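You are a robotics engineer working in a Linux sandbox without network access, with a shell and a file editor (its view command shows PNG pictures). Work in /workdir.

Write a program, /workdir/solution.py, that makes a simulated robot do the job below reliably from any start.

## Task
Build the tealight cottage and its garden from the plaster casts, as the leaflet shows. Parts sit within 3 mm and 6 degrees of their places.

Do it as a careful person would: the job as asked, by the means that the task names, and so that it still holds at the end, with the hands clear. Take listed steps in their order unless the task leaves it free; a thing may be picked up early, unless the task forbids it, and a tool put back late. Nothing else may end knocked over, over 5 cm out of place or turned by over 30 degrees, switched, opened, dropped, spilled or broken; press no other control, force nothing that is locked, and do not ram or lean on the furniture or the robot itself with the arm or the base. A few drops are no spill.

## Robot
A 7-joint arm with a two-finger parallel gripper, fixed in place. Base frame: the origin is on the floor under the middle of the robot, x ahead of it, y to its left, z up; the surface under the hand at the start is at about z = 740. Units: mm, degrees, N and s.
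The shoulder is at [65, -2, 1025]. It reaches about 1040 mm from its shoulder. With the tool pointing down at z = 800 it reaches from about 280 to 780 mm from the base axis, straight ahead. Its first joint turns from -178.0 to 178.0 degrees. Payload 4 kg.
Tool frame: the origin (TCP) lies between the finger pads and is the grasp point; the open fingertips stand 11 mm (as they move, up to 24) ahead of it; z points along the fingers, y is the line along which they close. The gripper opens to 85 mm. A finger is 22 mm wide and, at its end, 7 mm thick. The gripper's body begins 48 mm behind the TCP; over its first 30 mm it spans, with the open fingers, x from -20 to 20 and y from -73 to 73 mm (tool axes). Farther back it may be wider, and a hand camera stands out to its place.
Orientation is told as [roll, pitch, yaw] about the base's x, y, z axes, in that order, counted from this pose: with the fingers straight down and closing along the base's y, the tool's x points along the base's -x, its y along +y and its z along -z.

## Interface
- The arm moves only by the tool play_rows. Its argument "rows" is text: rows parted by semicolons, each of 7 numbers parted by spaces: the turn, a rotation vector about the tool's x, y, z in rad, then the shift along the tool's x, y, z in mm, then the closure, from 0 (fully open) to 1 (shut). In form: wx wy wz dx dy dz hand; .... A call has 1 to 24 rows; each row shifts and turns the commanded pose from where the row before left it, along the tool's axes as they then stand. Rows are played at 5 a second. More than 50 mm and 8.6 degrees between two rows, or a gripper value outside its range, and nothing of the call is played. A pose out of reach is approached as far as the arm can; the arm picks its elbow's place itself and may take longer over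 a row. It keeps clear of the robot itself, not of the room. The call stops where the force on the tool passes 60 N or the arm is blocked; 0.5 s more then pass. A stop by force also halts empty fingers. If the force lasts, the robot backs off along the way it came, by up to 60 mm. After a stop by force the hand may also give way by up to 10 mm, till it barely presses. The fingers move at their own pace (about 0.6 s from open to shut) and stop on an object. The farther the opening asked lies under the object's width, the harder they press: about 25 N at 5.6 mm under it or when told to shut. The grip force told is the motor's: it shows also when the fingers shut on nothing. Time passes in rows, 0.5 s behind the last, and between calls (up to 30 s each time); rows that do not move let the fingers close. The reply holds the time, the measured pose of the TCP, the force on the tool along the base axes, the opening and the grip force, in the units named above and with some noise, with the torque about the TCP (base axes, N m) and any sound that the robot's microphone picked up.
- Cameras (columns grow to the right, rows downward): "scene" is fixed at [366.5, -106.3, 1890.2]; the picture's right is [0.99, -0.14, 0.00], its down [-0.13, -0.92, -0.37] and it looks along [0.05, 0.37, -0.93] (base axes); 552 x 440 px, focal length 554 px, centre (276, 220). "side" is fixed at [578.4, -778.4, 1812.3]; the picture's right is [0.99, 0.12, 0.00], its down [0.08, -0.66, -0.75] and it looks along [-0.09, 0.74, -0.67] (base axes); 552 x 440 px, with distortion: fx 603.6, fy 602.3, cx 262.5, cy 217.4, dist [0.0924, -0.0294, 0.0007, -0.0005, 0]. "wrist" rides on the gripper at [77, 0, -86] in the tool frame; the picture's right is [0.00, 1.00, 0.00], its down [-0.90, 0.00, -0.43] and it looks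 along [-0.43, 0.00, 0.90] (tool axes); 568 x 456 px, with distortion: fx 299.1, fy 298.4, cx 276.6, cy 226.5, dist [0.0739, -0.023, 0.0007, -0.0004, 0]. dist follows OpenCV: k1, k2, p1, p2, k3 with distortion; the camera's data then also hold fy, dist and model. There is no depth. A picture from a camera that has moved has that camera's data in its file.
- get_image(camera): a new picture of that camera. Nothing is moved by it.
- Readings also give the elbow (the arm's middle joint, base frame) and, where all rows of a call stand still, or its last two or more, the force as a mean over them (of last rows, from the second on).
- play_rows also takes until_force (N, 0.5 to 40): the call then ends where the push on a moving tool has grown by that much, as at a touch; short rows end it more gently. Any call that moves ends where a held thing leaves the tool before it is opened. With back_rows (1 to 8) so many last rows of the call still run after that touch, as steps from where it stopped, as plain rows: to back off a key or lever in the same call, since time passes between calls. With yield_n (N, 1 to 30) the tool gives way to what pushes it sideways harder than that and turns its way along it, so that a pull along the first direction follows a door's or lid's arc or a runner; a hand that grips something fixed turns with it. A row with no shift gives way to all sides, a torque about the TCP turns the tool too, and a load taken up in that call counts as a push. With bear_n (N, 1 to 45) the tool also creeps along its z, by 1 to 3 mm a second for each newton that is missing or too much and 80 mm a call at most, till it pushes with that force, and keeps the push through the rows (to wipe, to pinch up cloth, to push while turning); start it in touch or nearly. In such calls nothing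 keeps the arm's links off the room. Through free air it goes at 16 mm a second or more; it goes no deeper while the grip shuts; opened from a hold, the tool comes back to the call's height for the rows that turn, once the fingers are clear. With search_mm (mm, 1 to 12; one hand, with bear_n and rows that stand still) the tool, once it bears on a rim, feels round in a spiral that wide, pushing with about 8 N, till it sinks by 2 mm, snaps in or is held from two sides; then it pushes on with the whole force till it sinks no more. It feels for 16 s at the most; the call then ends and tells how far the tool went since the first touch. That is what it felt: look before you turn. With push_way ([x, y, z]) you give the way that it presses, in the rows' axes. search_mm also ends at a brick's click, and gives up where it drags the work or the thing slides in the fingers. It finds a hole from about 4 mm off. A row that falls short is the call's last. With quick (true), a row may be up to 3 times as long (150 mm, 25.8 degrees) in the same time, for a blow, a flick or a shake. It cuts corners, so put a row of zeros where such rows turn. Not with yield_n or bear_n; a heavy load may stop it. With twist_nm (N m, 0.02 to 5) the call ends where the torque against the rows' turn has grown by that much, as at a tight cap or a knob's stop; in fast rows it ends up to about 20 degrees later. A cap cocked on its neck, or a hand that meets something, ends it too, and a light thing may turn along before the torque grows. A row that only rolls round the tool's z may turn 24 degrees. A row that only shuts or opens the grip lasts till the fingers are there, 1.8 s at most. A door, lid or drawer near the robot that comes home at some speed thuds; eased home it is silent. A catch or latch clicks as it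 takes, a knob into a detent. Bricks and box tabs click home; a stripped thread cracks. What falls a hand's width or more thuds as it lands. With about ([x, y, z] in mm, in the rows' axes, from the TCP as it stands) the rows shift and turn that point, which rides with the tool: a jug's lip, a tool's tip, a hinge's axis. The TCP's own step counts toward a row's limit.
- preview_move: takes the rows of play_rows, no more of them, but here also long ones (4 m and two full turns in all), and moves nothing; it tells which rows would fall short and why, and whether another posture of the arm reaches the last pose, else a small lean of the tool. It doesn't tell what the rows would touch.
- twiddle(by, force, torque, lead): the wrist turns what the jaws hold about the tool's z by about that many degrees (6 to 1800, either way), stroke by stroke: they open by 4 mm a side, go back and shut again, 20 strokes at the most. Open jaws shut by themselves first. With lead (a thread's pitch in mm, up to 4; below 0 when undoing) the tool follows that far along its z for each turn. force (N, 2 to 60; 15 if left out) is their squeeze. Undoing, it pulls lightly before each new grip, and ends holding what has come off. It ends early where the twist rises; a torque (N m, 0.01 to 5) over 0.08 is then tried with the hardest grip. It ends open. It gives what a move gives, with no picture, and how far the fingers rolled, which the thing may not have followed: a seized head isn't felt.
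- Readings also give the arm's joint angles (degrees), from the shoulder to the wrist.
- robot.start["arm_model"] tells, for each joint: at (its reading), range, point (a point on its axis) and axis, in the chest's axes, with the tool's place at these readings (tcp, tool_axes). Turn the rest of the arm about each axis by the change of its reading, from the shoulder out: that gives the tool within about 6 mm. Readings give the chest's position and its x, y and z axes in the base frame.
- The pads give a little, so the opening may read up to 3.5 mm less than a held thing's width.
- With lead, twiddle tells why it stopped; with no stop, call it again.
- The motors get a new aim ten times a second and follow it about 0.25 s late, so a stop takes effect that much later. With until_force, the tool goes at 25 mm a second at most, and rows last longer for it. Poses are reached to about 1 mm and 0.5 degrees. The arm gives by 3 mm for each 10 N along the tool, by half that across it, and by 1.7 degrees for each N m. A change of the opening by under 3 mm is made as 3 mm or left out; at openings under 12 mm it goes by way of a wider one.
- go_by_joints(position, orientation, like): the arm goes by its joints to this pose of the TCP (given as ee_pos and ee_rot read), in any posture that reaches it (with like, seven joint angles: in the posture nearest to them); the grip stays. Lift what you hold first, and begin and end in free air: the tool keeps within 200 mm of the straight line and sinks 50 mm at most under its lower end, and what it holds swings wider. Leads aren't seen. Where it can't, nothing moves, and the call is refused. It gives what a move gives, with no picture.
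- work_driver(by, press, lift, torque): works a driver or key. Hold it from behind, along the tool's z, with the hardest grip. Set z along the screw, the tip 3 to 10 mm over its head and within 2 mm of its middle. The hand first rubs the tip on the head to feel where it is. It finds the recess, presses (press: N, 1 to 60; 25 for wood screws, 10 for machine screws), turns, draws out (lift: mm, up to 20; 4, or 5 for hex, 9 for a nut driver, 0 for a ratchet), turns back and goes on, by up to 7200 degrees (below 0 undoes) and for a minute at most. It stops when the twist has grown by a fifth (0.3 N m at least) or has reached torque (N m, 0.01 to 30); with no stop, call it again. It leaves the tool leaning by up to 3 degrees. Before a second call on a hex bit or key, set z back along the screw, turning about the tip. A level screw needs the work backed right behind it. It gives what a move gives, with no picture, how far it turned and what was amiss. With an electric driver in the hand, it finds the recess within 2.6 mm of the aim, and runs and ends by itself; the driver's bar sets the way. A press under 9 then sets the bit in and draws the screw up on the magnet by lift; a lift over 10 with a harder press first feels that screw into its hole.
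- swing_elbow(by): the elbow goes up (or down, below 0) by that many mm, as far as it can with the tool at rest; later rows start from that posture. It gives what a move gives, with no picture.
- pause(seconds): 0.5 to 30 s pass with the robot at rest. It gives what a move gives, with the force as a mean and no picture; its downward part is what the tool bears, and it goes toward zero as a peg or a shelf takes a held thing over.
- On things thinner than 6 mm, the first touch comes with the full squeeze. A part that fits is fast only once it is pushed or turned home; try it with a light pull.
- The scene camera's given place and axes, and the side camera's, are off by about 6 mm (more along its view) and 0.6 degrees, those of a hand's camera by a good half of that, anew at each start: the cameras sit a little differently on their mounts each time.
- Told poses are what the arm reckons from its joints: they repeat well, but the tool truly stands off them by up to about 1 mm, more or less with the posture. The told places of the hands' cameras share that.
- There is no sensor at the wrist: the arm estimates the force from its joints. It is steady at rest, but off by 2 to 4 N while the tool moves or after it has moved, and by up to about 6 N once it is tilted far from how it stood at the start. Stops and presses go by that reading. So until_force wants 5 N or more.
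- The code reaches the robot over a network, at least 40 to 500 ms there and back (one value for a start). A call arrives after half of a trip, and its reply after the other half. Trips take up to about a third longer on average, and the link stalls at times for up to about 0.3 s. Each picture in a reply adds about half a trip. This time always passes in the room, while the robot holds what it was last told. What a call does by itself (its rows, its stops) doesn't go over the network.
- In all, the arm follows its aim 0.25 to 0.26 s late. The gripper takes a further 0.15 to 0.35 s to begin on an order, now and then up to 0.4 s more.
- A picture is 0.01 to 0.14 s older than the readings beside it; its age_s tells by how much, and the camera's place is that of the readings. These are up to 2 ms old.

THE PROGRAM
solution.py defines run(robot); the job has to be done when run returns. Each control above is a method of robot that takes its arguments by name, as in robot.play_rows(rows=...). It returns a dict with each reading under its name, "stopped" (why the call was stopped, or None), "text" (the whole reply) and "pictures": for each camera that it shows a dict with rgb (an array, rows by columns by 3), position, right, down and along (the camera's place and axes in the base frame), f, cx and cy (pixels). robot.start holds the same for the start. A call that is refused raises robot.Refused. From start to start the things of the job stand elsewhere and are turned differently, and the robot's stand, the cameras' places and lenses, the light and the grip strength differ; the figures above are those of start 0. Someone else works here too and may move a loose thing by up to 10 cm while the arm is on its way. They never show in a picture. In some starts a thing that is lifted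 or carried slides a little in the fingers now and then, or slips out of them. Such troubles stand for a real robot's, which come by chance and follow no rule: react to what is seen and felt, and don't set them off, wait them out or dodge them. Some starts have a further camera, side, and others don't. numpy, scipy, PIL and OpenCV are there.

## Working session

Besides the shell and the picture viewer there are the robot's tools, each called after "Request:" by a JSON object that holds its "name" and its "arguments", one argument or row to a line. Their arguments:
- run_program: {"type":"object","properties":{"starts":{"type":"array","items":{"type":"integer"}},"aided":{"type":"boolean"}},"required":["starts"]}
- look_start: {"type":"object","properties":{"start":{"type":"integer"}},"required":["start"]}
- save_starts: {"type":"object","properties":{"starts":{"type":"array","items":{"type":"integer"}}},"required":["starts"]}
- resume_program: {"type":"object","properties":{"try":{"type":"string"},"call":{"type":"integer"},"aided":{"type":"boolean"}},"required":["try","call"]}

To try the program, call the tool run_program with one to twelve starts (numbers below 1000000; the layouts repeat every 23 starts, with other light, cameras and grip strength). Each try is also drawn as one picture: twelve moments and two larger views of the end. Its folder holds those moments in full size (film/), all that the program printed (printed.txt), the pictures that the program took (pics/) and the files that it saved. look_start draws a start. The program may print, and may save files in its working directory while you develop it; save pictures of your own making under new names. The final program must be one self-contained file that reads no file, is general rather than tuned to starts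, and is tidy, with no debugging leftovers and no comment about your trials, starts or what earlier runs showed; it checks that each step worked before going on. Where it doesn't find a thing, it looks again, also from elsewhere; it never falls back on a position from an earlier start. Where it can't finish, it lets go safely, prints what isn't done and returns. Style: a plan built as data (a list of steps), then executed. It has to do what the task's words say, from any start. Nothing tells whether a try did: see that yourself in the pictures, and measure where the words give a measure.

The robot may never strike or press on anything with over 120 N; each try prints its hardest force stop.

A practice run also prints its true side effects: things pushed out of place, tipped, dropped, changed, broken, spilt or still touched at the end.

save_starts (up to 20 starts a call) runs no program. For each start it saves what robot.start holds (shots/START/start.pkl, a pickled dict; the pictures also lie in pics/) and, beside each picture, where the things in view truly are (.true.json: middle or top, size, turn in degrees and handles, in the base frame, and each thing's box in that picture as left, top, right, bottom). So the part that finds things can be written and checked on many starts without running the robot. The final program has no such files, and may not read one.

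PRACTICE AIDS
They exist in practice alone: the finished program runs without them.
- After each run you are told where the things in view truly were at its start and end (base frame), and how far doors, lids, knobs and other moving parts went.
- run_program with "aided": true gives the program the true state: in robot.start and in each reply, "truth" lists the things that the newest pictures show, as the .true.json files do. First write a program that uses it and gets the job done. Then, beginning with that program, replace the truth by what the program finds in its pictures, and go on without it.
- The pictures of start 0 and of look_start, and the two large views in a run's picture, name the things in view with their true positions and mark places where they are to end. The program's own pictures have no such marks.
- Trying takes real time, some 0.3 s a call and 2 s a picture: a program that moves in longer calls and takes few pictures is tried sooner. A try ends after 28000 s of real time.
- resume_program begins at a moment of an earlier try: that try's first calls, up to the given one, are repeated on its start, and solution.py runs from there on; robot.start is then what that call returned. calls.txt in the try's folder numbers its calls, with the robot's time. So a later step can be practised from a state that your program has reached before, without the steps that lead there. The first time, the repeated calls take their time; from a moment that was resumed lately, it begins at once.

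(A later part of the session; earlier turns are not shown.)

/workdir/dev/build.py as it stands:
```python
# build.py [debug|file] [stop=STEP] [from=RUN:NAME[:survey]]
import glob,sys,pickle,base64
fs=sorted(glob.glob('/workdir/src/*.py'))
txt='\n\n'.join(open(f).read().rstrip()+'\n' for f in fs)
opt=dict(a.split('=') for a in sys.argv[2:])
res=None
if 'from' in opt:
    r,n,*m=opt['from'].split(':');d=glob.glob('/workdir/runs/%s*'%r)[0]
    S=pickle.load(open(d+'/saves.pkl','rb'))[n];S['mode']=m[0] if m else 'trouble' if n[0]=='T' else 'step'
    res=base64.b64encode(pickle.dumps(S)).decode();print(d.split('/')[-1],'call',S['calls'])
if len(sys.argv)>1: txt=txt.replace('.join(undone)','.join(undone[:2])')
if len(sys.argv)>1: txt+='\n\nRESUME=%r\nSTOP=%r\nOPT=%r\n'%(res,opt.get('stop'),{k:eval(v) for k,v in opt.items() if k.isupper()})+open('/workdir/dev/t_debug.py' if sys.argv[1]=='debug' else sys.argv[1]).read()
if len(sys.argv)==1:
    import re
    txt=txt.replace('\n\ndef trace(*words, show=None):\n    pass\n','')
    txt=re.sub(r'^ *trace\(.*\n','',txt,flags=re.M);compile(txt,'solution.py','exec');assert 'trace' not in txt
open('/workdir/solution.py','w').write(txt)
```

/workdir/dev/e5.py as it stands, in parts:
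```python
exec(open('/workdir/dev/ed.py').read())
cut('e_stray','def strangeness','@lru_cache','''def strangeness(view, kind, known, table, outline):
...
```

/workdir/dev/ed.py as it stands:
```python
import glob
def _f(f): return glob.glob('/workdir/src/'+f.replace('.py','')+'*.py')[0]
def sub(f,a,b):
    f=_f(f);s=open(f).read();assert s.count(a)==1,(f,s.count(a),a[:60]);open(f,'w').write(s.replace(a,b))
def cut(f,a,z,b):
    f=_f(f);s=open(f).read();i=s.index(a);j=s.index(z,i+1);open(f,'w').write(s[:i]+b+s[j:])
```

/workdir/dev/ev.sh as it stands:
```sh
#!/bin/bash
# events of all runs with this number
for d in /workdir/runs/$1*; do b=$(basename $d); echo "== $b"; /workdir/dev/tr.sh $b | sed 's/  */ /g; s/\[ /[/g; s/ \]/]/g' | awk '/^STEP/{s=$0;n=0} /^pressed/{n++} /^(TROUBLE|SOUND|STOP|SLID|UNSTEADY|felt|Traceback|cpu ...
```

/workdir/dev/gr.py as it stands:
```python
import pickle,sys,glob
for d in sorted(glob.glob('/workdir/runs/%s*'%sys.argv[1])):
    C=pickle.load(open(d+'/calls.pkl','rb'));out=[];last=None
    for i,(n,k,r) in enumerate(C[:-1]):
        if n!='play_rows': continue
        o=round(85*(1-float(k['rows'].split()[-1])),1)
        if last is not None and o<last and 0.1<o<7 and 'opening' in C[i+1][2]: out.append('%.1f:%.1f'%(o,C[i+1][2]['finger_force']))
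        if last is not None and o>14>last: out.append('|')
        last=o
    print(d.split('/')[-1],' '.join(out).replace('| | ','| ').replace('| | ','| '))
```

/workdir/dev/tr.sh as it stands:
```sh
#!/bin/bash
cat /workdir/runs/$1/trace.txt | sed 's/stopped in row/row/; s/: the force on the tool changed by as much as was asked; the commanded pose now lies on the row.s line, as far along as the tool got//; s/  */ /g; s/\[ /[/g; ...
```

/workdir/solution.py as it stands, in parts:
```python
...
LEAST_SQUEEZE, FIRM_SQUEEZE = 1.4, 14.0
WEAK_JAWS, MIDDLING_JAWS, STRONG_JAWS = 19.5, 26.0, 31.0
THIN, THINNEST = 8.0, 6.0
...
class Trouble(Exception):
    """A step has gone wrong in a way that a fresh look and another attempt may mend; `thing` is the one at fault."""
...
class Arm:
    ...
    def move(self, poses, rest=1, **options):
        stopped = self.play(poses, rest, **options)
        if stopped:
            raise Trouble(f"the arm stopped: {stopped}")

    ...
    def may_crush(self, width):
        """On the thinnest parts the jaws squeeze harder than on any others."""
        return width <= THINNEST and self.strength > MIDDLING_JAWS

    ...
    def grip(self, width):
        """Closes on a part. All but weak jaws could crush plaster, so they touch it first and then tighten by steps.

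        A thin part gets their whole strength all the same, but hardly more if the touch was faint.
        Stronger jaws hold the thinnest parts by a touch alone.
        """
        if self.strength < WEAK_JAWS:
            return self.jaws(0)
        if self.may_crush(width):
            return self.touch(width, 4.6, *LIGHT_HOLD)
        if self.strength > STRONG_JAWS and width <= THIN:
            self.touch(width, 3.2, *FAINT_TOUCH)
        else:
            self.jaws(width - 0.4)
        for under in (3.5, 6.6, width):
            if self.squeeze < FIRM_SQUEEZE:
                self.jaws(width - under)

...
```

Request:
{"name": "run_program", "arguments": {
  "starts": [74,75,76,77,78,79,80,81,82,83,84,85]
}}

```text
start 74: the program ran to its end; ended at 1670 s after 913 calls; force stops 0; side effects: none; picture: runs/058_start74/film.png
truly, at the start (base frame, mm): garden base middle [544.0, 471.0, 748.0], turned -36.0 degrees; battery tealight middle [758.0, 384.0, 757.0], turned 90.0 degrees; corner post middle [93.0, 611.0, 776.0], turned -170.0 degrees; corner post middle [297.0, 367.0, 776.0], turned 122.0 degrees; corner post middle [214.0, 571.0, 776.0], turned 39.0 degrees; corner post middle [116.0, 518.0, 776.0], turned -162.0 degrees; picket fence middle [272.0, 455.0, 764.0], turned -36.0 degrees; picket fence middle [295.0, 487.0, 764.0], turned -36.0 degrees; side wall middle [319.0, 520.0, 776.0], turned -36.0 degrees; side wall middle [343.0, 552.0, 776.0], turned -36.0 degrees; door wall middle [366.0, 584.0, 776.0], turned -36.0 degrees; window wall middle [390.0, 617.0, 776.0], turned -36.0 degrees; cottage gable middle [189.0, 659.0, 770.0], turned -34.0 degrees; roof slab middle [592.0, 166.0, 754.0], turned 61.0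 degrees; chimney pot middle [676.0, 21.0, 752.0], turned 71.0 degrees; potted fir middle [904.0, 287.0, 769.0], turned -36.0 degrees
truly, at the end (base frame, mm): garden base middle [544.0, 471.0, 748.0], turned -36.0 degrees; battery tealight middle [558.0, 490.0, 767.0], turned 84.0 degrees; corner post middle [538.0, 544.0, 783.0], turned -126.0 degrees; corner post middle [578.0, 435.0, 783.0], turned 53.0 degrees; corner post middle [500.0, 492.0, 783.0], turned -36.0 degrees; corner post middle [616.0, 487.0, 783.0], turned 144.0 degrees; picket fence middle [540.0, 391.0, 764.0], turned -36.0 degrees; picket fence middle [469.0, 443.0, 764.0], turned -37.0 degrees; side wall middle [597.0, 461.0, 784.0], turned -127.0 degrees; side wall middle [519.0, 518.0, 784.0], turned 54.0 degrees; door wall middle [539.0, 464.0, 784.0], turned -36.0 degrees; window wall middle [577.0, 516.0, 784.0], turned 144.0 degrees; cottage gable middle [519.0, 518.0, 842.0], turned -36.0 degrees; roof slab middle [578.0, 517.0, 842.0], turned 144.0 degrees; chimney pot middle [597.0, 462.0, 873.0], turned -60.0 degrees; potted fir middle [587.0, 398.0, 777.0], turned -89.0 degrees
front right post: the arm stopped: stopped in row 7: the held thing left the tool; the commanded pose is now the measured one.
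left wall: it has shifted in the fingers.
front slab: the arm stopped: stopped in row 6: the held thing left the tool; the commanded pose is now the measured one.
left chimney pot: the chimney pot is not where it was.
left fir: it has shifted in the fingers.
The cottage and its garden are built.
built 20 N 27.9 presses 23

start 75: the program ran to its end; ended at 1309 s after 752 calls; force stops 0; side effects: none; picture: runs/058_start75/film.png
truly, at the start (base frame, mm): garden base middle [467.0, 315.0, 748.0], turned -101.0 degrees; battery tealight middle [614.0, 14.0, 757.0], turned -51.0 degrees; corner post middle [168.0, 589.0, 776.0], turned 151.0 degrees; corner post middle [178.0, 498.0, 776.0], turned -56.0 degrees; corner post middle [211.0, 563.0, 776.0], turned 97.0 degrees; corner post middle [591.0, 435.0, 776.0], turned 83.0 degrees; picket fence middle [244.0, 381.0, 764.0], turned -45.0 degrees; picket fence middle [272.0, 409.0, 764.0], turned -45.0 degrees; side wall middle [301.0, 438.0, 776.0], turned -45.0 degrees; side wall middle [329.0, 466.0, 776.0], turned -45.0 degrees; door wall middle [357.0, 495.0, 776.0], turned -45.0 degrees; window wall middle [385.0, 523.0, 776.0], turned -45.0 degrees; cottage gable middle [152.0, 703.0, 770.0], turned 60.0 degrees; roof slab middle [565.0, 118.0, 754.0], turned -28.0 degrees; chimney pot middle [812.0, 58.0, 752.0], turned 146.0 degrees; potted fir middle [704.0, -48.0, 769.0], turned 43.0 degrees
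truly, at the end (base frame, mm): garden base middle [467.0, 315.0, 748.0], turned -101.0 degrees; battery tealight middle [490.0, 310.0, 767.0], turned -47.0 degrees; corner post middle [449.0, 270.0, 783.0], turned -11.0 degrees; corner post middle [530.0, 352.0, 783.0], turned 169.0 degrees; corner post middle [468.0, 364.0, 783.0], turned -101.0 degrees; corner post middle [512.0, 258.0, 783.0], turned 79.0 degrees; picket fence middle [393.0, 284.0, 764.0], turned 79.0 degrees; picket fence middle [410.0, 371.0, 764.0], turned 79.0 degrees; side wall middle [480.0, 264.0, 784.0], turned -11.0 degrees; side wall middle [499.0, 357.0, 784.0], turned 169.0 degrees; door wall middle [459.0, 316.0, 784.0], turned 79.0 degrees; window wall middle [521.0, 305.0, 784.0], turned -101.0 degrees; cottage gable middle [499.0, 358.0, 842.0], turned 79.0 degrees; roof slab middle [523.0, 304.0, 842.0], turned 79.0 degrees; chimney pot middle [481.0, 264.0, 873.0], turned 149.0 degrees; potted fir middle [450.0, 398.0, 777.0], turned -148.0 degrees
right gable: it has shifted in the fingers.
left chimney pot: the chimney pot is not where it was.
The cottage and its garden are built.
built 20 N 24.3 presses 20

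start 76: the program ran to its end; ended at 1477 s after 689 calls; force stops 0; side effects: none; picture: runs/058_start76/film.png
truly, at the start (base frame, mm): garden base middle [440.0, 357.0, 748.0], turned 40.0 degrees; battery tealight middle [676.0, 194.0, 757.0], turned -48.0 degrees; corner post middle [298.0, 268.0, 776.0], turned -146.0 degrees; corner post middle [198.0, 693.0, 776.0], turned -54.0 degrees; corner post middle [428.0, 522.0, 776.0], turned 162.0 degrees; corner post middle [401.0, 581.0, 776.0], turned 128.0 degrees; picket fence middle [157.0, 416.0, 764.0], turned -68.0 degrees; picket fence middle [194.0, 431.0, 764.0], turned -68.0 degrees; side wall middle [231.0, 447.0, 776.0], turned -68.0 degrees; side wall middle [268.0, 462.0, 776.0], turned -68.0 degrees; door wall middle [305.0, 477.0, 776.0], turned -68.0 degrees; window wall middle [342.0, 492.0, 776.0], turned -68.0 degrees; cottage gable middle [21.0, 544.0, 770.0], turned 14.0 degrees; roof slab middle [692.0, 6.0, 754.0], turned -37.0 degrees; chimney pot middle [593.0, 329.0, 752.0], turned 19.0 degrees; potted fir middle [545.0, 235.0, 769.0], turned -71.0 degrees
truly, at the end (base frame, mm): garden base middle [440.0, 357.0, 748.0], turned 40.0 degrees; battery tealight middle [425.0, 374.0, 767.0], turned -47.0 degrees; corner post middle [440.0, 430.0, 783.0], turned -139.0 degrees; corner post middle [367.0, 367.0, 783.0], turned -50.0 degrees; corner post middle [409.0, 319.0, 783.0], turned 40.0 degrees; corner post middle [482.0, 381.0, 783.0], turned 130.0 degrees; picket fence middle [517.0, 334.0, 764.0], turned 40.0 degrees; picket fence middle [450.0, 277.0, 764.0], turned -139.0 degrees; side wall middle [461.0, 405.0, 784.0], turned 131.0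 degrees; side wall middle [388.0, 343.0, 784.0], turned 130.0 degrees; door wall middle [445.0, 350.0, 784.0], turned -140.0 degrees; window wall middle [404.0, 399.0, 784.0], turned 40.0 degrees; cottage gable middle [461.0, 405.0, 842.0], turned -140.0 degrees; roof slab middle [402.0, 399.0, 842.0], turned -140.0 degrees; chimney pot middle [389.0, 343.0, 873.0], turned 13.0 degrees; potted fir middle [402.0, 281.0, 777.0], turned 14.0 degrees
back slab: the slab is not where it was.
The cottage and its garden are built.
built 20 N 14.6 presses 20

start 77: the program ran to its end; ended at 1142 s after 670 calls; force stops 0; side effects: none; picture: runs/058_start77/film.png
truly, at the start (base frame, mm): garden base middle [502.0, 338.0, 748.0], turned 44.0 degrees; battery tealight middle [544.0, 166.0, 757.0], turned -51.0 degrees; corner post middle [460.0, 621.0, 776.0], turned 1.0 degrees; corner post middle [206.0, 660.0, 776.0], turned 129.0 degrees; corner post middle [121.0, 519.0, 776.0], turned -134.0 degrees; corner post middle [167.0, 503.0, 776.0], turned -147.0 degrees; picket fence middle [266.0, 322.0, 764.0], turned -26.0 degrees; picket fence middle [283.0, 358.0, 764.0], turned -26.0 degrees; side wall middle [300.0, 394.0, 776.0], turned -26.0 degrees; side wall middle [318.0, 430.0, 776.0], turned -26.0 degrees; door wall middle [335.0, 466.0, 776.0], turned -26.0 degrees; window wall middle [352.0, 503.0, 776.0], turned -26.0 degrees; cottage gable middle [225.0, 564.0, 770.0], turned -129.0 degrees; roof slab middle [751.0, -103.0, 754.0], turned -131.0 degrees; chimney pot middle [662.0, -27.0, 752.0], turned 71.0 degrees; potted fir middle [720.0, 132.0, 769.0], turned -104.0 degrees
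truly, at the end (base frame, mm): garden base middle [502.0, 338.0, 748.0], turned 44.0 degrees; battery tealight middle [486.0, 355.0, 767.0], turned -52.0 degrees; corner post middle [429.0, 344.0, 783.0], turned -46.0 degrees; corner post middle [543.0, 365.0, 783.0], turned 134.0 degrees; corner post middle [498.0, 411.0, 783.0], turned -137.0 degrees; corner post middle [473.0, 298.0, 783.0], turned 44.0 degrees; picket fence middle [580.0, 321.0, 764.0], turned -136.0 degrees; picket fence middle [517.0, 260.0, 764.0], turned -136.0 degrees; side wall middle [520.0, 388.0, 784.0], turned 134.0 degrees; side wall middle [451.0, 321.0, 784.0], turned -46.0 degrees; door wall middle [508.0, 331.0, 784.0], turned 44.0 degrees; window wall middle [463.0, 378.0, 784.0], turned -136.0 degrees; cottage gable middle [451.0, 322.0, 842.0], turned -136.0 degrees; roof slab middle [462.0, 379.0, 842.0], turned -136.0 degrees; chimney pot middle [452.0, 321.0, 873.0], turned 71.0 degrees; potted fir middle [468.0, 261.0, 777.0], turned -15.0 degrees
The cottage and its garden are built.
built 20 N 28.0 presses 20

start 78: the program ran to its end; ended at 1296 s after 814 calls; force stops 0; side effects: none; picture: runs/058_start78/film.png
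truly, at the start (base frame, mm): garden base middle [494.0, 355.0, 748.0], turned -49.0 degrees; battery tealight middle [409.0, 238.0, 757.0], turned -141.0 degrees; corner post middle [567.0, 199.0, 776.0], turned -87.0 degrees; corner post middle [452.0, 751.0, 776.0], turned -20.0 degrees; corner post middle [281.0, 599.0, 776.0], turned -136.0 degrees; corner post middle [335.0, 261.0, 776.0], turned 162.0 degrees; picket fence middle [301.0, 463.0, 764.0], turned -55.0 degrees; picket fence middle [334.0, 486.0, 764.0], turned -55.0 degrees; side wall middle [366.0, 509.0, 776.0], turned -55.0 degrees; side wall middle [399.0, 532.0, 776.0], turned -55.0 degrees; door wall middle [432.0, 555.0, 776.0], turned -55.0 degrees; window wall middle [465.0, 578.0, 776.0], turned -55.0 degrees; cottage gable middle [159.0, 622.0, 770.0], turned 88.0 degrees; roof slab middle [680.0, 236.0, 754.0], turned -115.0 degrees; chimney pot middle [711.0, 105.0, 752.0], turned -112.0 degrees; potted fir middle [880.0, 229.0, 769.0], turned 136.0 degrees
truly, at the end (base frame, mm): garden base middle [494.0, 355.0, 748.0], turned -49.0 degrees; battery tealight middle [511.0, 371.0, 767.0], turned -144.0 degrees; corner post middle [455.0, 385.0, 783.0], turned -48.0 degrees; corner post middle [503.0, 428.0, 783.0], turned -138.0 degrees; corner post middle [519.0, 313.0, 783.0], turned 41.0 degrees; corner post middle [567.0, 356.0, 783.0], turned 131.0 degrees; picket fence middle [472.0, 278.0, 764.0], turned -48.0 degrees; picket fence middle [415.0, 344.0, 764.0], turned -49.0 degrees; side wall middle [479.0, 406.0, 784.0], turned -138.0 degrees; side wall middle [543.0, 335.0, 784.0], turned -138.0 degrees; door wall middle [487.0, 350.0, 784.0], turned -49.0 degrees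; window wall middle [535.0, 392.0, 784.0], turned -48.0 degrees; cottage gable middle [543.0, 335.0, 842.0], turned 132.0 degrees; roof slab middle [537.0, 393.0, 842.0], turned 132.0 degrees; chimney pot middle [543.0, 335.0, 873.0], turned -115.0 degrees; potted fir middle [520.0, 275.0, 777.0], turned -78.0 degrees
The cottage and its garden are built.
built 20 N 33.7 presses 20

start 79: the program ran to its end; ended at 1276 s after 627 calls; force stops 0; side effects: none; picture: runs/058_start79/film.png
truly, at the start (base frame, mm): garden base middle [459.0, 218.0, 748.0], turned -134.0 degrees; battery tealight middle [669.0, 166.0, 757.0], turned 0.0 degrees; corner post middle [183.0, 358.0, 776.0], turned 169.0 degrees; corner post middle [290.0, 237.0, 776.0], turned 48.0 degrees; corner post middle [301.0, 141.0, 776.0], turned -141.0 degrees; corner post middle [312.0, 548.0, 776.0], turned 34.0 degrees; picket fence middle [240.0, 298.0, 764.0], turned -46.0 degrees; picket fence middle [269.0, 326.0, 764.0], turned -46.0 degrees; side wall middle [298.0, 354.0, 776.0], turned -46.0 degrees; side wall middle [326.0, 382.0, 776.0], turned -46.0 degrees; door wall middle [355.0, 410.0, 776.0], turned -46.0 degrees; window wall middle [384.0, 438.0, 776.0], turned -46.0 degrees; cottage gable middle [189.0, 604.0, 770.0], turned -21.0 degrees; roof slab middle [509.0, -50.0, 754.0], turned 135.0 degrees; chimney pot middle [739.0, 71.0, 752.0], turned -117.0 degrees; potted fir middle [749.0, 141.0, 769.0], turned -23.0 degrees
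truly, at the end (base frame, mm): garden base middle [459.0, 218.0, 748.0], turned -134.0 degrees; battery tealight middle [476.0, 201.0, 767.0], turned 0.0 degrees; corner post middle [419.0, 190.0, 783.0], turned -45.0 degrees; corner post middle [465.0, 145.0, 783.0], turned 46.0 degrees; corner post middle [532.0, 213.0, 783.0], turned 136.0 degrees; corner post middle [486.0, 258.0, 783.0], turned -135.0 degrees; picket fence middle [380.0, 233.0, 764.0], turned 46.0 degrees; picket fence middle [442.0, 296.0, 764.0], turned 46.0 degrees; side wall middle [442.0, 167.0, 784.0], turned 135.0 degrees; side wall middle [509.0, 236.0, 784.0], turned -45.0 degrees; door wall middle [452.0, 224.0, 784.0], turned 45.0 degrees; window wall middle [498.0, 179.0, 784.0], turned 46.0 degrees; cottage gable middle [442.0, 167.0, 842.0], turned 46.0 degrees; roof slab middle [452.0, 225.0, 842.0], turned -134.0 degrees; chimney pot middle [442.0, 167.0, 873.0], turned -117.0 degrees; potted fir middle [490.0, 297.0, 777.0], turned -113.0 degrees
The cottage and its garden are built.
built 20 N 28.0 presses 20

start 80: the program ran to its end; ended at 1379 s after 688 calls; force stops 0; side effects: none; picture: runs/058_start80/film.png
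truly, at the start (base frame, mm): garden base middle [427.0, 324.0, 748.0], turned 149.0 degrees; battery tealight middle [747.0, 104.0, 757.0], turned 111.0 degrees; corner post middle [400.0, 597.0, 776.0], turned -130.0 degrees; corner post middle [501.0, 456.0, 776.0], turned 0.0 degrees; corner post middle [259.0, 648.0, 776.0], turned -175.0 degrees; corner post middle [518.0, 551.0, 776.0], turned 61.0 degrees; picket fence middle [204.0, 432.0, 764.0], turned -49.0 degrees; picket fence middle [235.0, 458.0, 764.0], turned -49.0 degrees; side wall middle [265.0, 484.0, 776.0], turned -49.0 degrees; side wall middle [295.0, 510.0, 776.0], turned -49.0 degrees; door wall middle [326.0, 536.0, 776.0], turned -49.0 degrees; window wall middle [356.0, 562.0, 776.0], turned -49.0 degrees; cottage gable middle [106.0, 695.0, 770.0], turned -173.0 degrees; roof slab middle [517.0, 111.0, 754.0], turned -69.0 degrees; chimney pot middle [637.0, -6.0, 752.0], turned 110.0 degrees; potted fir middle [676.0, 330.0, 769.0], turned -35.0 degrees
truly, at the end (base frame, mm): garden base middle [427.0, 324.0, 748.0], turned 149.0 degrees; battery tealight middle [415.0, 305.0, 767.0], turned 110.0 degrees; corner post middle [357.0, 301.0, 783.0], turned -32.0 degrees; corner post middle [390.0, 356.0, 783.0], turned -121.0 degrees; corner post middle [473.0, 307.0, 783.0], turned 150.0 degrees; corner post middle [440.0, 252.0, 783.0], turned 59.0 degrees; picket fence middle [423.0, 405.0, 764.0], turned -31.0 degrees; picket fence middle [499.0, 360.0, 764.0], turned -30.0 degrees; side wall middle [374.0, 329.0, 784.0], turned 59.0 degrees; side wall middle [457.0, 279.0, 784.0], turned 59.0 degrees; door wall middle [432.0, 331.0, 784.0], turned 149.0 degrees; window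 wall middle [399.0, 276.0, 784.0], turned -31.0 degrees; cottage gable middle [457.0, 280.0, 842.0], turned 149.0 degrees; roof slab middle [433.0, 333.0, 842.0], turned 149.0 degrees; chimney pot middle [456.0, 279.0, 873.0], turned -162.0 degrees; potted fir middle [511.0, 312.0, 777.0], turned 158.0 degrees
back slab: the slab is not where it was.
The cottage and its garden are built.
built 20 N 23.4 presses 20

start 81: the program ran to its end; ended at 1188 s after 677 calls; force stops 0; side effects: none; picture: runs/058_start81/film.png
truly, at the start (base frame, mm): garden base middle [416.0, 208.0, 748.0], turned -104.0 degrees; battery tealight middle [622.0, 141.0, 757.0], turned 26.0 degrees; corner post middle [367.0, 536.0, 776.0], turned -6.0 degrees; corner post middle [0.0, 462.0, 776.0], turned 136.0 degrees; corner post middle [109.0, 379.0, 776.0], turned -85.0 degrees; corner post middle [543.0, 341.0, 776.0], turned -55.0 degrees; picket fence middle [235.0, 302.0, 764.0], turned -39.0 degrees; picket fence middle [260.0, 333.0, 764.0], turned -39.0 degrees; side wall middle [286.0, 364.0, 776.0], turned -39.0 degrees; side wall middle [311.0, 395.0, 776.0], turned -39.0 degrees; door wall middle [337.0, 426.0, 776.0], turned -39.0 degrees; window wall middle [362.0, 457.0, 776.0], turned -39.0 degrees; cottage gable middle [140.0, 614.0, 770.0], turned 64.0 degrees; roof slab middle [523.0, 26.0, 754.0], turned 87.0 degrees; chimney pot middle [773.0, 8.0, 752.0], turned -130.0 degrees; potted fir middle [621.0, 280.0, 769.0], turned -176.0 degrees
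truly, at the end (base frame, mm): garden base middle [416.0, 208.0, 748.0], turned -104.0 degrees; battery tealight middle [439.0, 202.0, 767.0], turned 26.0 degrees; corner post middle [396.0, 163.0, 783.0], turned -14.0 degrees; corner post middle [482.0, 241.0, 783.0], turned 166.0 degrees; corner post middle [458.0, 147.0, 783.0], turned 76.0 degrees; corner post middle [419.0, 257.0, 783.0], turned -104.0 degrees; picket fence middle [341.0, 181.0, 764.0], turned 75.0 degrees; picket fence middle [362.0, 267.0, 764.0], turned 76.0 degrees; side wall middle [427.0, 156.0, 784.0], turned 166.0 degrees; side wall middle [450.0, 248.0, 784.0], turned -14.0 degrees; door wall middle [408.0, 209.0, 784.0], turned -104.0 degrees; window wall middle [470.0, 194.0, 784.0], turned 76.0 degrees; cottage gable middle [427.0, 156.0, 842.0], turned 76.0 degrees; roof slab middle [406.0, 210.0, 842.0], turned -104.0 degrees; chimney pot middle [427.0, 155.0, 873.0], turned -128.0 degrees; potted fir middle [404.0, 291.0, 777.0], turned -9.0 degrees
The cottage and its garden are built.
built 20 N 26.1 presses 20

start 82: the program ran to its end; ended at 1164 s after 609 calls; force stops 0; side effects: none; picture: runs/058_start82/film.png
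truly, at the start (base frame, mm): garden base middle [434.0, 443.0, 748.0], turned -51.0 degrees; battery tealight middle [382.0, 630.0, 757.0], turned -172.0 degrees; corner post middle [234.0, 842.0, 776.0], turned 88.0 degrees; corner post middle [112.0, 563.0, 776.0], turned 24.0 degrees; corner post middle [80.0, 699.0, 776.0], turned 31.0 degrees; corner post middle [458.0, 605.0, 776.0], turned -42.0 degrees; picket fence middle [169.0, 461.0, 764.0], turned -52.0 degrees; picket fence middle [200.0, 485.0, 764.0], turned -52.0 degrees; side wall middle [232.0, 510.0, 776.0], turned -52.0 degrees; side wall middle [263.0, 535.0, 776.0], turned -52.0 degrees; door wall middle [295.0, 559.0, 776.0], turned -52.0 degrees; window wall middle [326.0, 584.0, 776.0], turned -52.0 degrees; cottage gable middle [147.0, 628.0, 770.0], turned 24.0 degrees; roof slab middle [395.0, 248.0, 754.0], turned -71.0 degrees; chimney pot middle [745.0, 116.0, 752.0], turned 142.0 degrees; potted fir middle [775.0, 280.0, 769.0], turned -160.0 degrees
truly, at the end (base frame, mm): garden base middle [433.0, 443.0, 748.0], turned -51.0 degrees; battery tealight middle [452.0, 457.0, 767.0], turned -178.0 degrees; corner post middle [446.0, 515.0, 783.0], turned -140.0 degrees; corner post middle [396.0, 474.0, 783.0], turned -50.0 degrees; corner post middle [457.0, 400.0, 783.0], turned 39.0 degrees; corner post middle [507.0, 440.0, 783.0], turned 130.0 degrees; picket fence middle [410.0, 366.0, 764.0], turned 129.0 degrees; picket fence middle [353.0, 435.0, 764.0], turned 129.0 degrees; side wall middle [421.0, 494.0, 784.0], turned -140.0 degrees; side wall middle [482.0, 420.0, 784.0], turned 39.0 degrees; door wall middle [427.0, 437.0, 784.0], turned -51.0 degrees; window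 wall middle [476.0, 478.0, 784.0], turned -51.0 degrees; cottage gable middle [421.0, 495.0, 842.0], turned -51.0 degrees; roof slab middle [426.0, 436.0, 842.0], turned -51.0 degrees; chimney pot middle [421.0, 494.0, 873.0], turned 137.0 degrees; potted fir middle [457.0, 361.0, 777.0], turned -29.0 degrees
The cottage and its garden are built.
built 20 N 17.0 presses 21

start 83: the program ran to its end; ended at 1238 s after 708 calls; force stops 0; side effects: none; picture: runs/058_start83/film.png
truly, at the start (base frame, mm): garden base middle [391.0, 327.0, 748.0], turned -43.0 degrees; battery tealight middle [475.0, 428.0, 757.0], turned -130.0 degrees; corner post middle [384.0, 592.0, 776.0], turned 154.0 degrees; corner post middle [136.0, 510.0, 776.0], turned 59.0 degrees; corner post middle [102.0, 603.0, 776.0], turned 17.0 degrees; corner post middle [223.0, 285.0, 776.0], turned -59.0 degrees; picket fence middle [207.0, 390.0, 764.0], turned -33.0 degrees; picket fence middle [229.0, 424.0, 764.0], turned -33.0 degrees; side wall middle [251.0, 457.0, 776.0], turned -33.0 degrees; side wall middle [273.0, 491.0, 776.0], turned -33.0 degrees; door wall middle [295.0, 524.0, 776.0], turned -33.0 degrees; window wall middle [317.0, 558.0, 776.0], turned -33.0 degrees; cottage gable middle [58.0, 488.0, 770.0], turned 27.0 degrees; roof slab middle [455.0, 100.0, 754.0], turned 130.0 degrees; chimney pot middle [544.0, -67.0, 752.0], turned -153.0 degrees; potted fir middle [641.0, 78.0, 769.0], turned 85.0 degrees
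truly, at the end (base frame, mm): garden base middle [391.0, 327.0, 748.0], turned -43.0 degrees; battery tealight middle [407.0, 343.0, 767.0], turned -128.0 degrees; corner post middle [420.0, 287.0, 783.0], turned 47.0 degrees; corner post middle [464.0, 334.0, 783.0], turned 137.0 degrees; corner post middle [350.0, 353.0, 783.0], turned -43.0 degrees; corner post middle [394.0, 400.0, 783.0], turned -133.0 degrees; picket fence middle [377.0, 248.0, 764.0], turned 138.0 degrees; picket fence middle [313.0, 308.0, 764.0], turned -43.0 degrees; side wall middle [372.0, 377.0, 784.0], turned 47.0 degrees; side wall middle [442.0, 310.0, 784.0], turned -133.0 degrees; door wall middle [385.0, 320.0, 784.0], turned -43.0 degrees; window wall middle [428.0, 367.0, 784.0], turned -43.0 degrees; cottage gable middle [372.0, 377.0, 842.0], turned -43.0 degrees; roof slab middle [384.0, 319.0, 842.0], turned -43.0 degrees; chimney pot middle [372.0, 377.0, 873.0], turned -150.0 degrees; potted fir middle [426.0, 249.0, 777.0], turned -92.0 degrees
The cottage and its garden are built.
built 20 N 35.9 presses 20

start 84: the program ran to its end; ended at 1087 s after 616 calls; force stops 0; side effects: none; picture: runs/058_start84/film.png
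truly, at the start (base frame, mm): garden base middle [404.0, 330.0, 748.0], turned 41.0 degrees; battery tealight middle [508.0, 81.0, 757.0], turned 115.0 degrees; corner post middle [25.0, 666.0, 776.0], turned -51.0 degrees; corner post middle [167.0, 622.0, 776.0], turned -86.0 degrees; corner post middle [192.0, 678.0, 776.0], turned 28.0 degrees; corner post middle [342.0, 467.0, 776.0], turned 103.0 degrees; picket fence middle [134.0, 406.0, 764.0], turned -39.0 degrees; picket fence middle [160.0, 437.0, 764.0], turned -39.0 degrees; side wall middle [185.0, 468.0, 776.0], turned -39.0 degrees; side wall middle [210.0, 499.0, 776.0], turned -39.0 degrees; door wall middle [236.0, 530.0, 776.0], turned -39.0 degrees; window wall middle [261.0, 561.0, 776.0], turned -39.0 degrees; cottage gable middle [250.0, 293.0, 770.0], turned -135.0 degrees; roof slab middle [643.0, -30.0, 754.0], turned -150.0 degrees; chimney pot middle [436.0, 156.0, 752.0], turned 149.0 degrees; potted fir middle [615.0, 164.0, 769.0], turned -74.0 degrees
truly, at the end (base frame, mm): garden base middle [404.0, 330.0, 748.0], turned 41.0 degrees; battery tealight middle [390.0, 347.0, 767.0], turned 110.0 degrees; corner post middle [332.0, 340.0, 783.0], turned -49.0 degrees; corner post middle [374.0, 292.0, 783.0], turned 41.0 degrees; corner post middle [405.0, 403.0, 783.0], turned -139.0 degrees; corner post middle [447.0, 354.0, 783.0], turned 131.0 degrees; picket fence middle [482.0, 307.0, 764.0], turned -139.0 degrees; picket fence middle [414.0, 250.0, 764.0], turned -139.0 degrees; side wall middle [426.0, 379.0, 784.0], turned -49.0 degrees; side wall middle [353.0, 316.0, 784.0], turned -50.0 degrees; door wall middle [410.0, 323.0, 784.0], turned -139.0 degrees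; window wall middle [368.0, 371.0, 784.0], turned -139.0 degrees; cottage gable middle [353.0, 316.0, 842.0], turned -139.0 degrees; roof slab middle [368.0, 373.0, 842.0], turned -139.0 degrees; chimney pot middle [426.0, 378.0, 873.0], turned 145.0 degrees; potted fir middle [367.0, 254.0, 777.0], turned 12.0 degrees
The cottage and its garden are built.
built 20 N 17.0 presses 21

start 85: the program ran to its end; ended at 1119 s after 647 calls; force stops 0; side effects: none; picture: runs/058_start85/film.png
truly, at the start (base frame, mm): garden base middle [387.0, 411.0, 748.0], turned -49.0 degrees; battery tealight middle [536.0, 49.0, 757.0], turned 118.0 degrees; corner post middle [380.0, 628.0, 776.0], turned 158.0 degrees; corner post middle [216.0, 307.0, 776.0], turned -177.0 degrees; corner post middle [78.0, 626.0, 776.0], turned 88.0 degrees; corner post middle [121.0, 710.0, 776.0], turned -154.0 degrees; picket fence middle [108.0, 457.0, 764.0], turned -46.0 degrees; picket fence middle [136.0, 485.0, 764.0], turned -46.0 degrees; side wall middle [165.0, 513.0, 776.0], turned -46.0 degrees; side wall middle [193.0, 541.0, 776.0], turned -46.0 degrees; door wall middle [222.0, 569.0, 776.0], turned -46.0 degrees; window wall middle [250.0, 597.0, 776.0], turned -46.0 degrees; cottage gable middle [3.0, 556.0, 770.0], turned -151.0 degrees; roof slab middle [438.0, 140.0, 754.0], turned -39.0 degrees; chimney pot middle [541.0, 172.0, 752.0], turned 105.0 degrees; potted fir middle [338.0, 208.0, 769.0], turned 70.0 degrees
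truly, at the end (base frame, mm): garden base middle [387.0, 411.0, 748.0], turned -49.0 degrees; battery tealight middle [405.0, 426.0, 767.0], turned 112.0 degrees; corner post middle [412.0, 369.0, 783.0], turned 41.0 degrees; corner post middle [398.0, 483.0, 783.0], turned -139.0 degrees; corner post middle [349.0, 441.0, 783.0], turned -49.0 degrees; corner post middle [460.0, 410.0, 783.0], turned 131.0 degrees; picket fence middle [365.0, 335.0, 764.0], turned 130.0 degrees; picket fence middle [307.0, 401.0, 764.0], turned 131.0 degrees; side wall middle [373.0, 462.0, 784.0], turned -139.0 degrees; side wall middle [436.0, 389.0, 784.0], turned -139.0 degrees; door wall middle [381.0, 405.0, 784.0], turned -49.0 degrees; window wall middle [429.0, 446.0, 784.0], turned -49.0 degrees; cottage gable middle [436.0, 389.0, 842.0], turned 131.0 degrees; roof slab middle [379.0, 404.0, 842.0], turned -49.0 degrees; chimney pot middle [436.0, 389.0, 873.0], turned 101.0 degrees; potted fir middle [413.0, 330.0, 777.0], turned 20.0 degrees
The cottage and its garden are built.
built 20 N 33.6 presses 20
```

View /workdir/runs/058_start74/film.png

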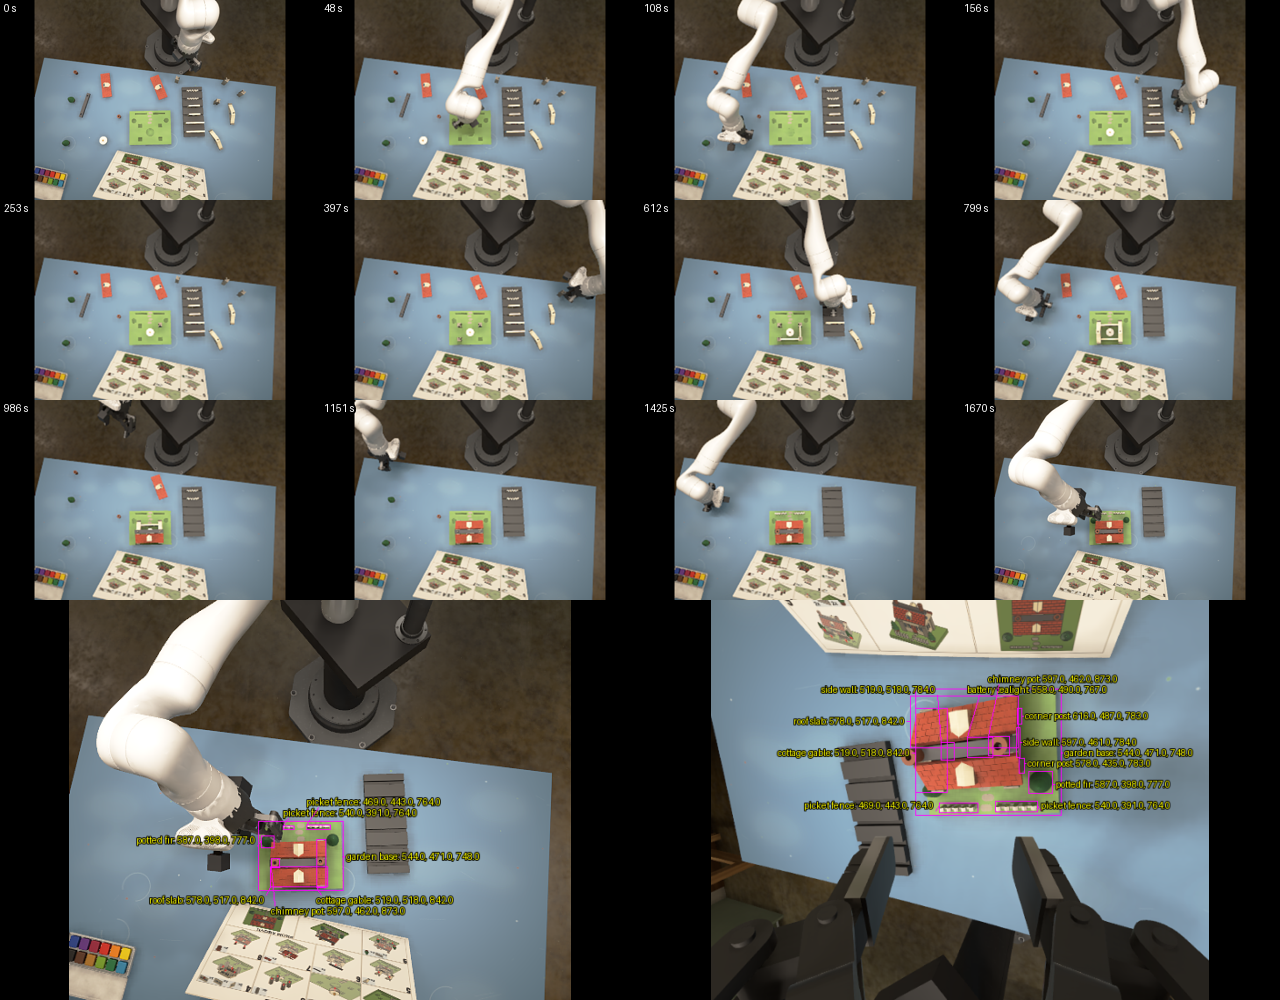

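```bash
cd /workdir && dev/ev.sh 058; python3 dev/gr.py 058
```

```text
== 058_start74
STEP tealight @46
   [2/18] hold SLID 0.73 [0.68 0.69 0.53] [-0.3 0.9 0.] [0.02 0.13 -0.01 0.01 -0. 0.]
STEP front right post @104
   STOP @115 row 7: the held thing left the tool; the commanded pose is now the measured one
   TROUBLE the arm stopped: row 7: the held thing left the tool; the commanded pose is now the measured one T0 @115
   pressed - [-0.1 1.2 1.5] [-0.04 0.16 0.01] depth 8.8
STEP window wall @250
   grasp True 2.3 6.85 lean 10 11 tips 0 3
   pressed - [-0.1 0.1 -1.] [0.77 0.21 30.7] depth 56
   pressed - [0.1 0. 1.4] [-0.26 -0.2 18.09] depth 56
STEP left wall @312
   [107/104] hold SLID 0.78 [0.56 0.8 0.59] [-0. 15.7 0.] [0.04 -0.07 -0.01 -0.04 -0.01 -0.02]
   UNSTEADY
   [111/108] hold SLID 0.92 [0.91 0.95 0.59] [0. -2. 0.] [0.14 -0.13 -0.02 0.05 -0.01 -0.05]
   [112/109] hold SLID 0.79 [0.68 0.75 0.62] [-0. 6.5 0.] [0.02 -0.33 -0.02 -0.07 -0. -0.14]
STEP back slab @493
   grasp True 3.4 22 lean 50 12 tips 0 38
   [221/165] hold SLID 0.75 [0.47 0.66 0.69] [-2. 2. 2.5] [0.02 -0.12 0.06 -0.03 -0.11 -0.09]
STEP front slab @539
   grasp True 2.2 22 lean 30 8 tips 0 38
   STOP @555 row 6: the held thing left the tool; the commanded pose is now the measured one
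   TROUBLE the arm stopped: row 6: the held thing left the tool; the commanded pose is now the measured one T1 @555
   grasp True 2.2 22 lean 30 8 tips 0 38
STEP left chimney pot @636
   TROUBLE the chimney pot is not where it was T2 @650
STEP left fir @790
   UNSTEADY
STEP right fir @855
   cpu 192
== 058_start75
STEP left wall @230
   [66/73] hold SLID 0.86 [0.83 0.93 0.86] [0. 3.5 0.] [-0.01 0.03 0.01 0.01 -0.01 -0.01]
STEP right wall @264
   [87/83] hold SLID 0.92 [0.75 1.1 1.03] [-0. 5.2 0.] [0.04 0.15 -0.01 0.14 -0. 0.02]
STEP right gable @335
   [118/103] hold SLID 0.78 [0.41 0.45 0.72] [-0.1 5. -3.5] [0.02 0.06 0.01 0.06 0.06 -0.01]
   UNSTEADY
STEP back slab @409
   grasp True 2.6 22 lean 30 8 tips 0 38
STEP front slab @447
   grasp True 2.8 22 lean 20 18 tips 0 38
STEP left chimney pot @504
   TROUBLE the chimney pot is not where it was T0 @518
STEP right fir @709
   cpu 152
== 058_start76
STEP front right post @108
   [22/41] hold SLID 0.62 [0.62 0.63 0.5] [-0. 0.7 0.] [0.14 -0.02 0.01 -0. -0.04 0.02]
STEP back right post @132
   [28/47] hold SLID 0.7 [0.62 0.67 0.54] [0. -1. 0.] [0.15 0.11 0.03 -0.01 -0.02 0.01]
STEP right wall @254
   [86/86] hold SLID 0.95 [0.91 1.04 0.88] [0. -1.2 0.] [-0.05 -0.05 -0.01 0.02 -0. 0.03]
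STEP back slab @371
   grasp True 2.4 22 lean 10 28 tips 0 38
   TROUBLE the slab is not where it was T0 @381
   grasp True 2.4 22 lean 30 8 tips 0 38
STEP front slab @463
   [187/157] hold SLID 0.94 [0.44 0.46 0.87] [-2.5 0.8 0.] [-0.06 -0.09 -0.06 0.07 0.01 -0.05]
   grasp True 2.4 22 lean 10 28 tips 0 38
STEP right fir @649
   cpu 169
== 058_start77
STEP back slab @419
   grasp True 3.1 22 lean 0 38 tips 0 38
STEP front slab @453
   grasp True 2.2 22 lean 20 18 tips 0 38
STEP right fir @635
   cpu 127
== 058_start78
STEP back slab @533
   grasp True 2.1 22 lean 30 8 tips 0 38
STEP front slab @585
   grasp True 2.4 22 lean 30 8 tips 0 38
STEP right fir @769
   cpu 146
== 058_start79
STEP back slab @389
   grasp True 2.3 22 lean 20 18 tips 0 38
   [155/122] hold SLID 0.92 [0.9 1.09 0.96] [-0.4 -1.2 0.] [-0.14 -0.15 -0.11 0.06 -0.08 -0.13]
STEP front slab @422
   grasp True 2.9 22 lean 0 38 tips 0 38
STEP right fir @585
   cpu 114
== 058_start80
STEP tealight @49
   [3/22] hold SLID 0.7 [0.67 0.77 0.64] [0. -1. 0.] [0.02 0.07 -0.02 0.01 0. 0.]
STEP back slab @396
   TROUBLE the slab is not where it was T0 @411
   grasp True 3.6 22 lean 20 18 tips 0 38
STEP front slab @477
   grasp True 3.7 22 lean 40 2 tips 0 38
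STEP right fir @645
   cpu 156
== 058_start81
STEP left wall @208
   [54/67] hold SLID 0.88 [1.02 1.02 0.94] [0. -1. 0.] [0.12 0.01 0.02 0.03 0. 0.]
STEP back slab @385
   grasp True 3.4 22 lean 10 28 tips 0 38
STEP front slab @423
   grasp True 2.1 22 lean 30 8 tips 0 38
STEP right fir @633
   cpu 139
== 058_start82
STEP back right post @123
   [26/43] hold SLID 0.87 [1. 1.03 0.93] [0.1 0.7 0.] [0.22 -0.24 -0.06 -0.14 -0.07 -0.02]
   pressed - [-0.8 0.3 -0.4] [0.68 -0.13 0.73] depth 8.8
STEP back left post @165
   [40/58] hold SLID 0.72 [0.51 0.75 0.54] [0. 1.5 0.] [0.03 -0.24 0.01 0.11 -0.04 -0.]
STEP back slab @380
   grasp True 2.1 22 lean 30 8 tips 0 38
STEP front slab @409
   grasp True 2.2 22 lean 30 8 tips 0 38
STEP right fence @513
   [222/166] hold SLID 0.83 [0.93 0.94 0.88] [0. 0.2 0.] [-0.07 0.06 -0.08 -0.04 0.01 0.01]
STEP right fir @575
   cpu 121
== 058_start83
STEP left wall @205
   [67/70] hold SLID 0.92 [1.01 1.02 0.93] [0. -0.7 0.] [0.01 -0.11 -0. -0.08 -0.02 -0.04]
STEP back slab @443
   grasp True 2.8 22 lean 30 8 tips 0 38
STEP front slab @479
   grasp True 2.4 22 lean 30 8 tips 0 38
STEP right fir @668
   cpu 134
== 058_start84
STEP front left post @74
   pressed - [1. 0.3 2.1] [-0.06 -0.37 0.56] depth 8.8
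STEP right gable @335
   [155/118] hold SLID 0.79 [0.67 0.8 0.8] [-0.7 1.9 0.] [-0.05 0.2 -0.06 0.05 0.04 -0.01]
STEP ridge @362
   [174/127] hold SLID 0.91 [1.03 1.13] [0. 1.5 0.] [0.03 -0.01 0.02 -0. -0. -0.05]
STEP back slab @381
   grasp True 2.3 22 lean 30 8 tips 0 38
STEP front slab @419
   grasp True 2.2 22 lean 20 18 tips 0 38
STEP right fir @579
   cpu 125
== 058_start85
STEP ridge @404
   [142/115] hold SLID 0.93 [0.72 1.05 0.91] [0. -1.2 0.] [0.03 0.25 0.08 -0.02 -0.01 0.24]
STEP back slab @427
   grasp True 2.2 22 lean 30 8 tips 0 38
STEP front slab @455
   grasp True 2.4 22 lean 30 8 tips 0 38
STEP left chimney pot @482
   [182/137] hold SLID 0.79 [0.72 0.89 0.75] [0. -1.2 0.] [-0.03 0. -0. -0.05 0.01 0.]
STEP right fir @610
   cpu 118
058_start74 | 6.5:1.5 3.3:31.7 | 6.5:1.8 3.3:20.6 | 6.5:0.0 3.3:34.5 | 6.5:1.8 3.3:31.5 | 6.5:1.9 3.3:30.6 | |
058_start75 | 6.5:0.0 3.3:28.0 | 6.5:1.2 3.3:18.4 | 6.5:0.1 3.3:29.9 | 6.5:0.0 3.3:31.2 | |
058_start76 | | | | | | |
058_start77 | 6.5:0.1 3.3:33.2 | 6.5:2.7 3.3:32.9 | 6.5:0.3 3.3:17.8 | 6.5:0.2 3.3:35.6 | |
058_start78 | 6.5:4.4 6.5:0.0 6.5:0.0 6.5:0.2 6.4:1.1 3.3:35.7 | 6.5:2.4 6.5:4.8 6.5:4.6 6.5:2.6 6.5:2.3 6.5:3.0 6.5:5.1 6.5:5.3 6.5:4.6 6.5:0.1 6.5:0.2 6.5:0.1 6.4:0.0 6.4:3.1 6.5:3.5 6.5:3.0 6.5:4.7 6.5:3.9 6.5:4.8 6.5:3.3 6.5:5.4 6.5:0.1 6.5:1.4 3.3:36.5 | 6.5:2.5 6.5:2.9 6.5:1.6 3.3:37.1 | 6.5:0.0 6.5:3.5 6.5:0.1 6.5:0.9 3.3:35.3 | |
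058_start79 | 6.5:0.8 3.3:28.0 | 6.5:2.5 3.3:28.9 | 6.5:1.0 3.3:28.8 | 6.5:0.2 3.3:18.0 | |
058_start80 | 6.5:0.4 3.3:24.1 | 6.5:1.5 3.3:25.4 | 6.5:0.5 3.3:25.5 | 6.5:0.3 3.3:15.8 | |
058_start81 | 6.5:0.1 3.3:28.9 | 6.5:2.4 3.3:17.4 | 6.5:0.6 3.3:25.8 | 6.5:0.6 3.3:25.3 | |
058_start82 | | | | | | |
058_start83 | 6.5:0.6 3.3:23.8 | 6.5:0.1 6.5:2.7 6.5:5.4 6.5:0.1 6.5:1.8 3.3:24.3 | 6.5:0.4 6.5:0.7 3.3:36.8 | 6.5:0.0 6.5:2.9 6.5:0.0 6.5:0.0 6.5:0.1 6.4:2.8 6.5:0.1 6.5:1.1 3.3:35.7 | |
058_start84 | | | | | |
058_start85 | 6.5:0.0 6.5:0.0 6.5:1.0 3.3:33.9 | 6.5:0.7 3.3:33.8 | 6.5:0.0 6.5:1.9 3.3:34.8 | 6.5:0.2 6.5:3.6 6.5:3.8 6.5:4.3 6.5:0.0 6.5:3.1 6.5:4.2 6.5:0.9 3.3:20.6 | |
```

```bash
cd /workdir && python3 - <<'E'
exec(open('dev/ed.py').read())
sub('d_hand','WEAK_JAWS, MIDDLING_JAWS, STRONG_JAWS = 19.5, 26.0, 31.0','WEAK_JAWS, STRONG_JAWS = 19.5, 26.0')
sub('d_hand','self.strength > MIDDLING_JAWS','self.strength > STRONG_JAWS')
sub('d_hand','Stronger jaws hold the thinnest parts by a touch alone.','Strong jaws hold the thinnest parts by a touch alone.')
sub('d_hand','raise Trouble(f"the arm stopped: {stopped}")','raise Trouble(f"a move ended early ({stopped})")')
E
grep -n "arm stopped" src/*.py; python3 dev/build.py && python3 dev/lint.py; cp solution.py dev/clean_059.py; sed -n 1,60p solution.py
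```

```text
src/d_hand.py:169:        """Runs through poses and stands still for some rows. Returns why the arm stopped early, if it did."""
unused local __init__ layer
attrs never read set()
lines 2333 longest 130 over 130: 0
"""Builds the tealight cottage and its garden.

PLAN lists the parts in the leaflet's order, with their places on the base. The hand camera first
surveys the table and finds each thing by its outline and colour. For each step the part is then
measured closely, grasped, lined up with its place by sight, let down till it touches, and checked.
After a mishap the table is surveyed anew, and the step is tried again.

Poses are 4 x 4 matrices; lengths are in mm, angles in degrees and forces in N.
"""

import contextlib
import itertools
from collections import Counter, namedtuple
from functools import cached_property, lru_cache, partial

import cv2
import numpy as np
from scipy.spatial import ConvexHull, cKDTree
from scipy.spatial.transform import Rotation


# ---------------------------------------------------------------- geometry

UP = np.array([0.0, 0.0, 1.0])
STILL = np.zeros(3)
TOOL_DOWN = np.diag([-1.0, 1.0, -1.0])


def unit(v):
    v = np.asarray(v, float)
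    return v / np.maximum(np.linalg.norm(v, axis=-1, keepdims=True), 1e-12)


def wrap(angle, period=360.0):
    return (angle + period / 2) % period - period / 2


def pose(position=(0, 0, 0), rotation=None):
    T = np.eye(4)
    T[:3, 3] = position
    if rotation is not None:
        T[:3, :3] = rotation
    return T


def spin(vector):
    """The rotation matrix of a rotation vector in degrees."""
    return cv2.Rodrigues(np.radians(np.asarray(vector, float)))[0]


def shift(x=0.0, y=0.0, z=0.0):
    return pose((x, y, z))


def turn(x=0.0, y=0.0, z=0.0):
    return pose(rotation=spin((x, y, z)))


def flat(x, y, z, yaw):
    return pose((x, y, z), spin((0, 0, yaw)))
```

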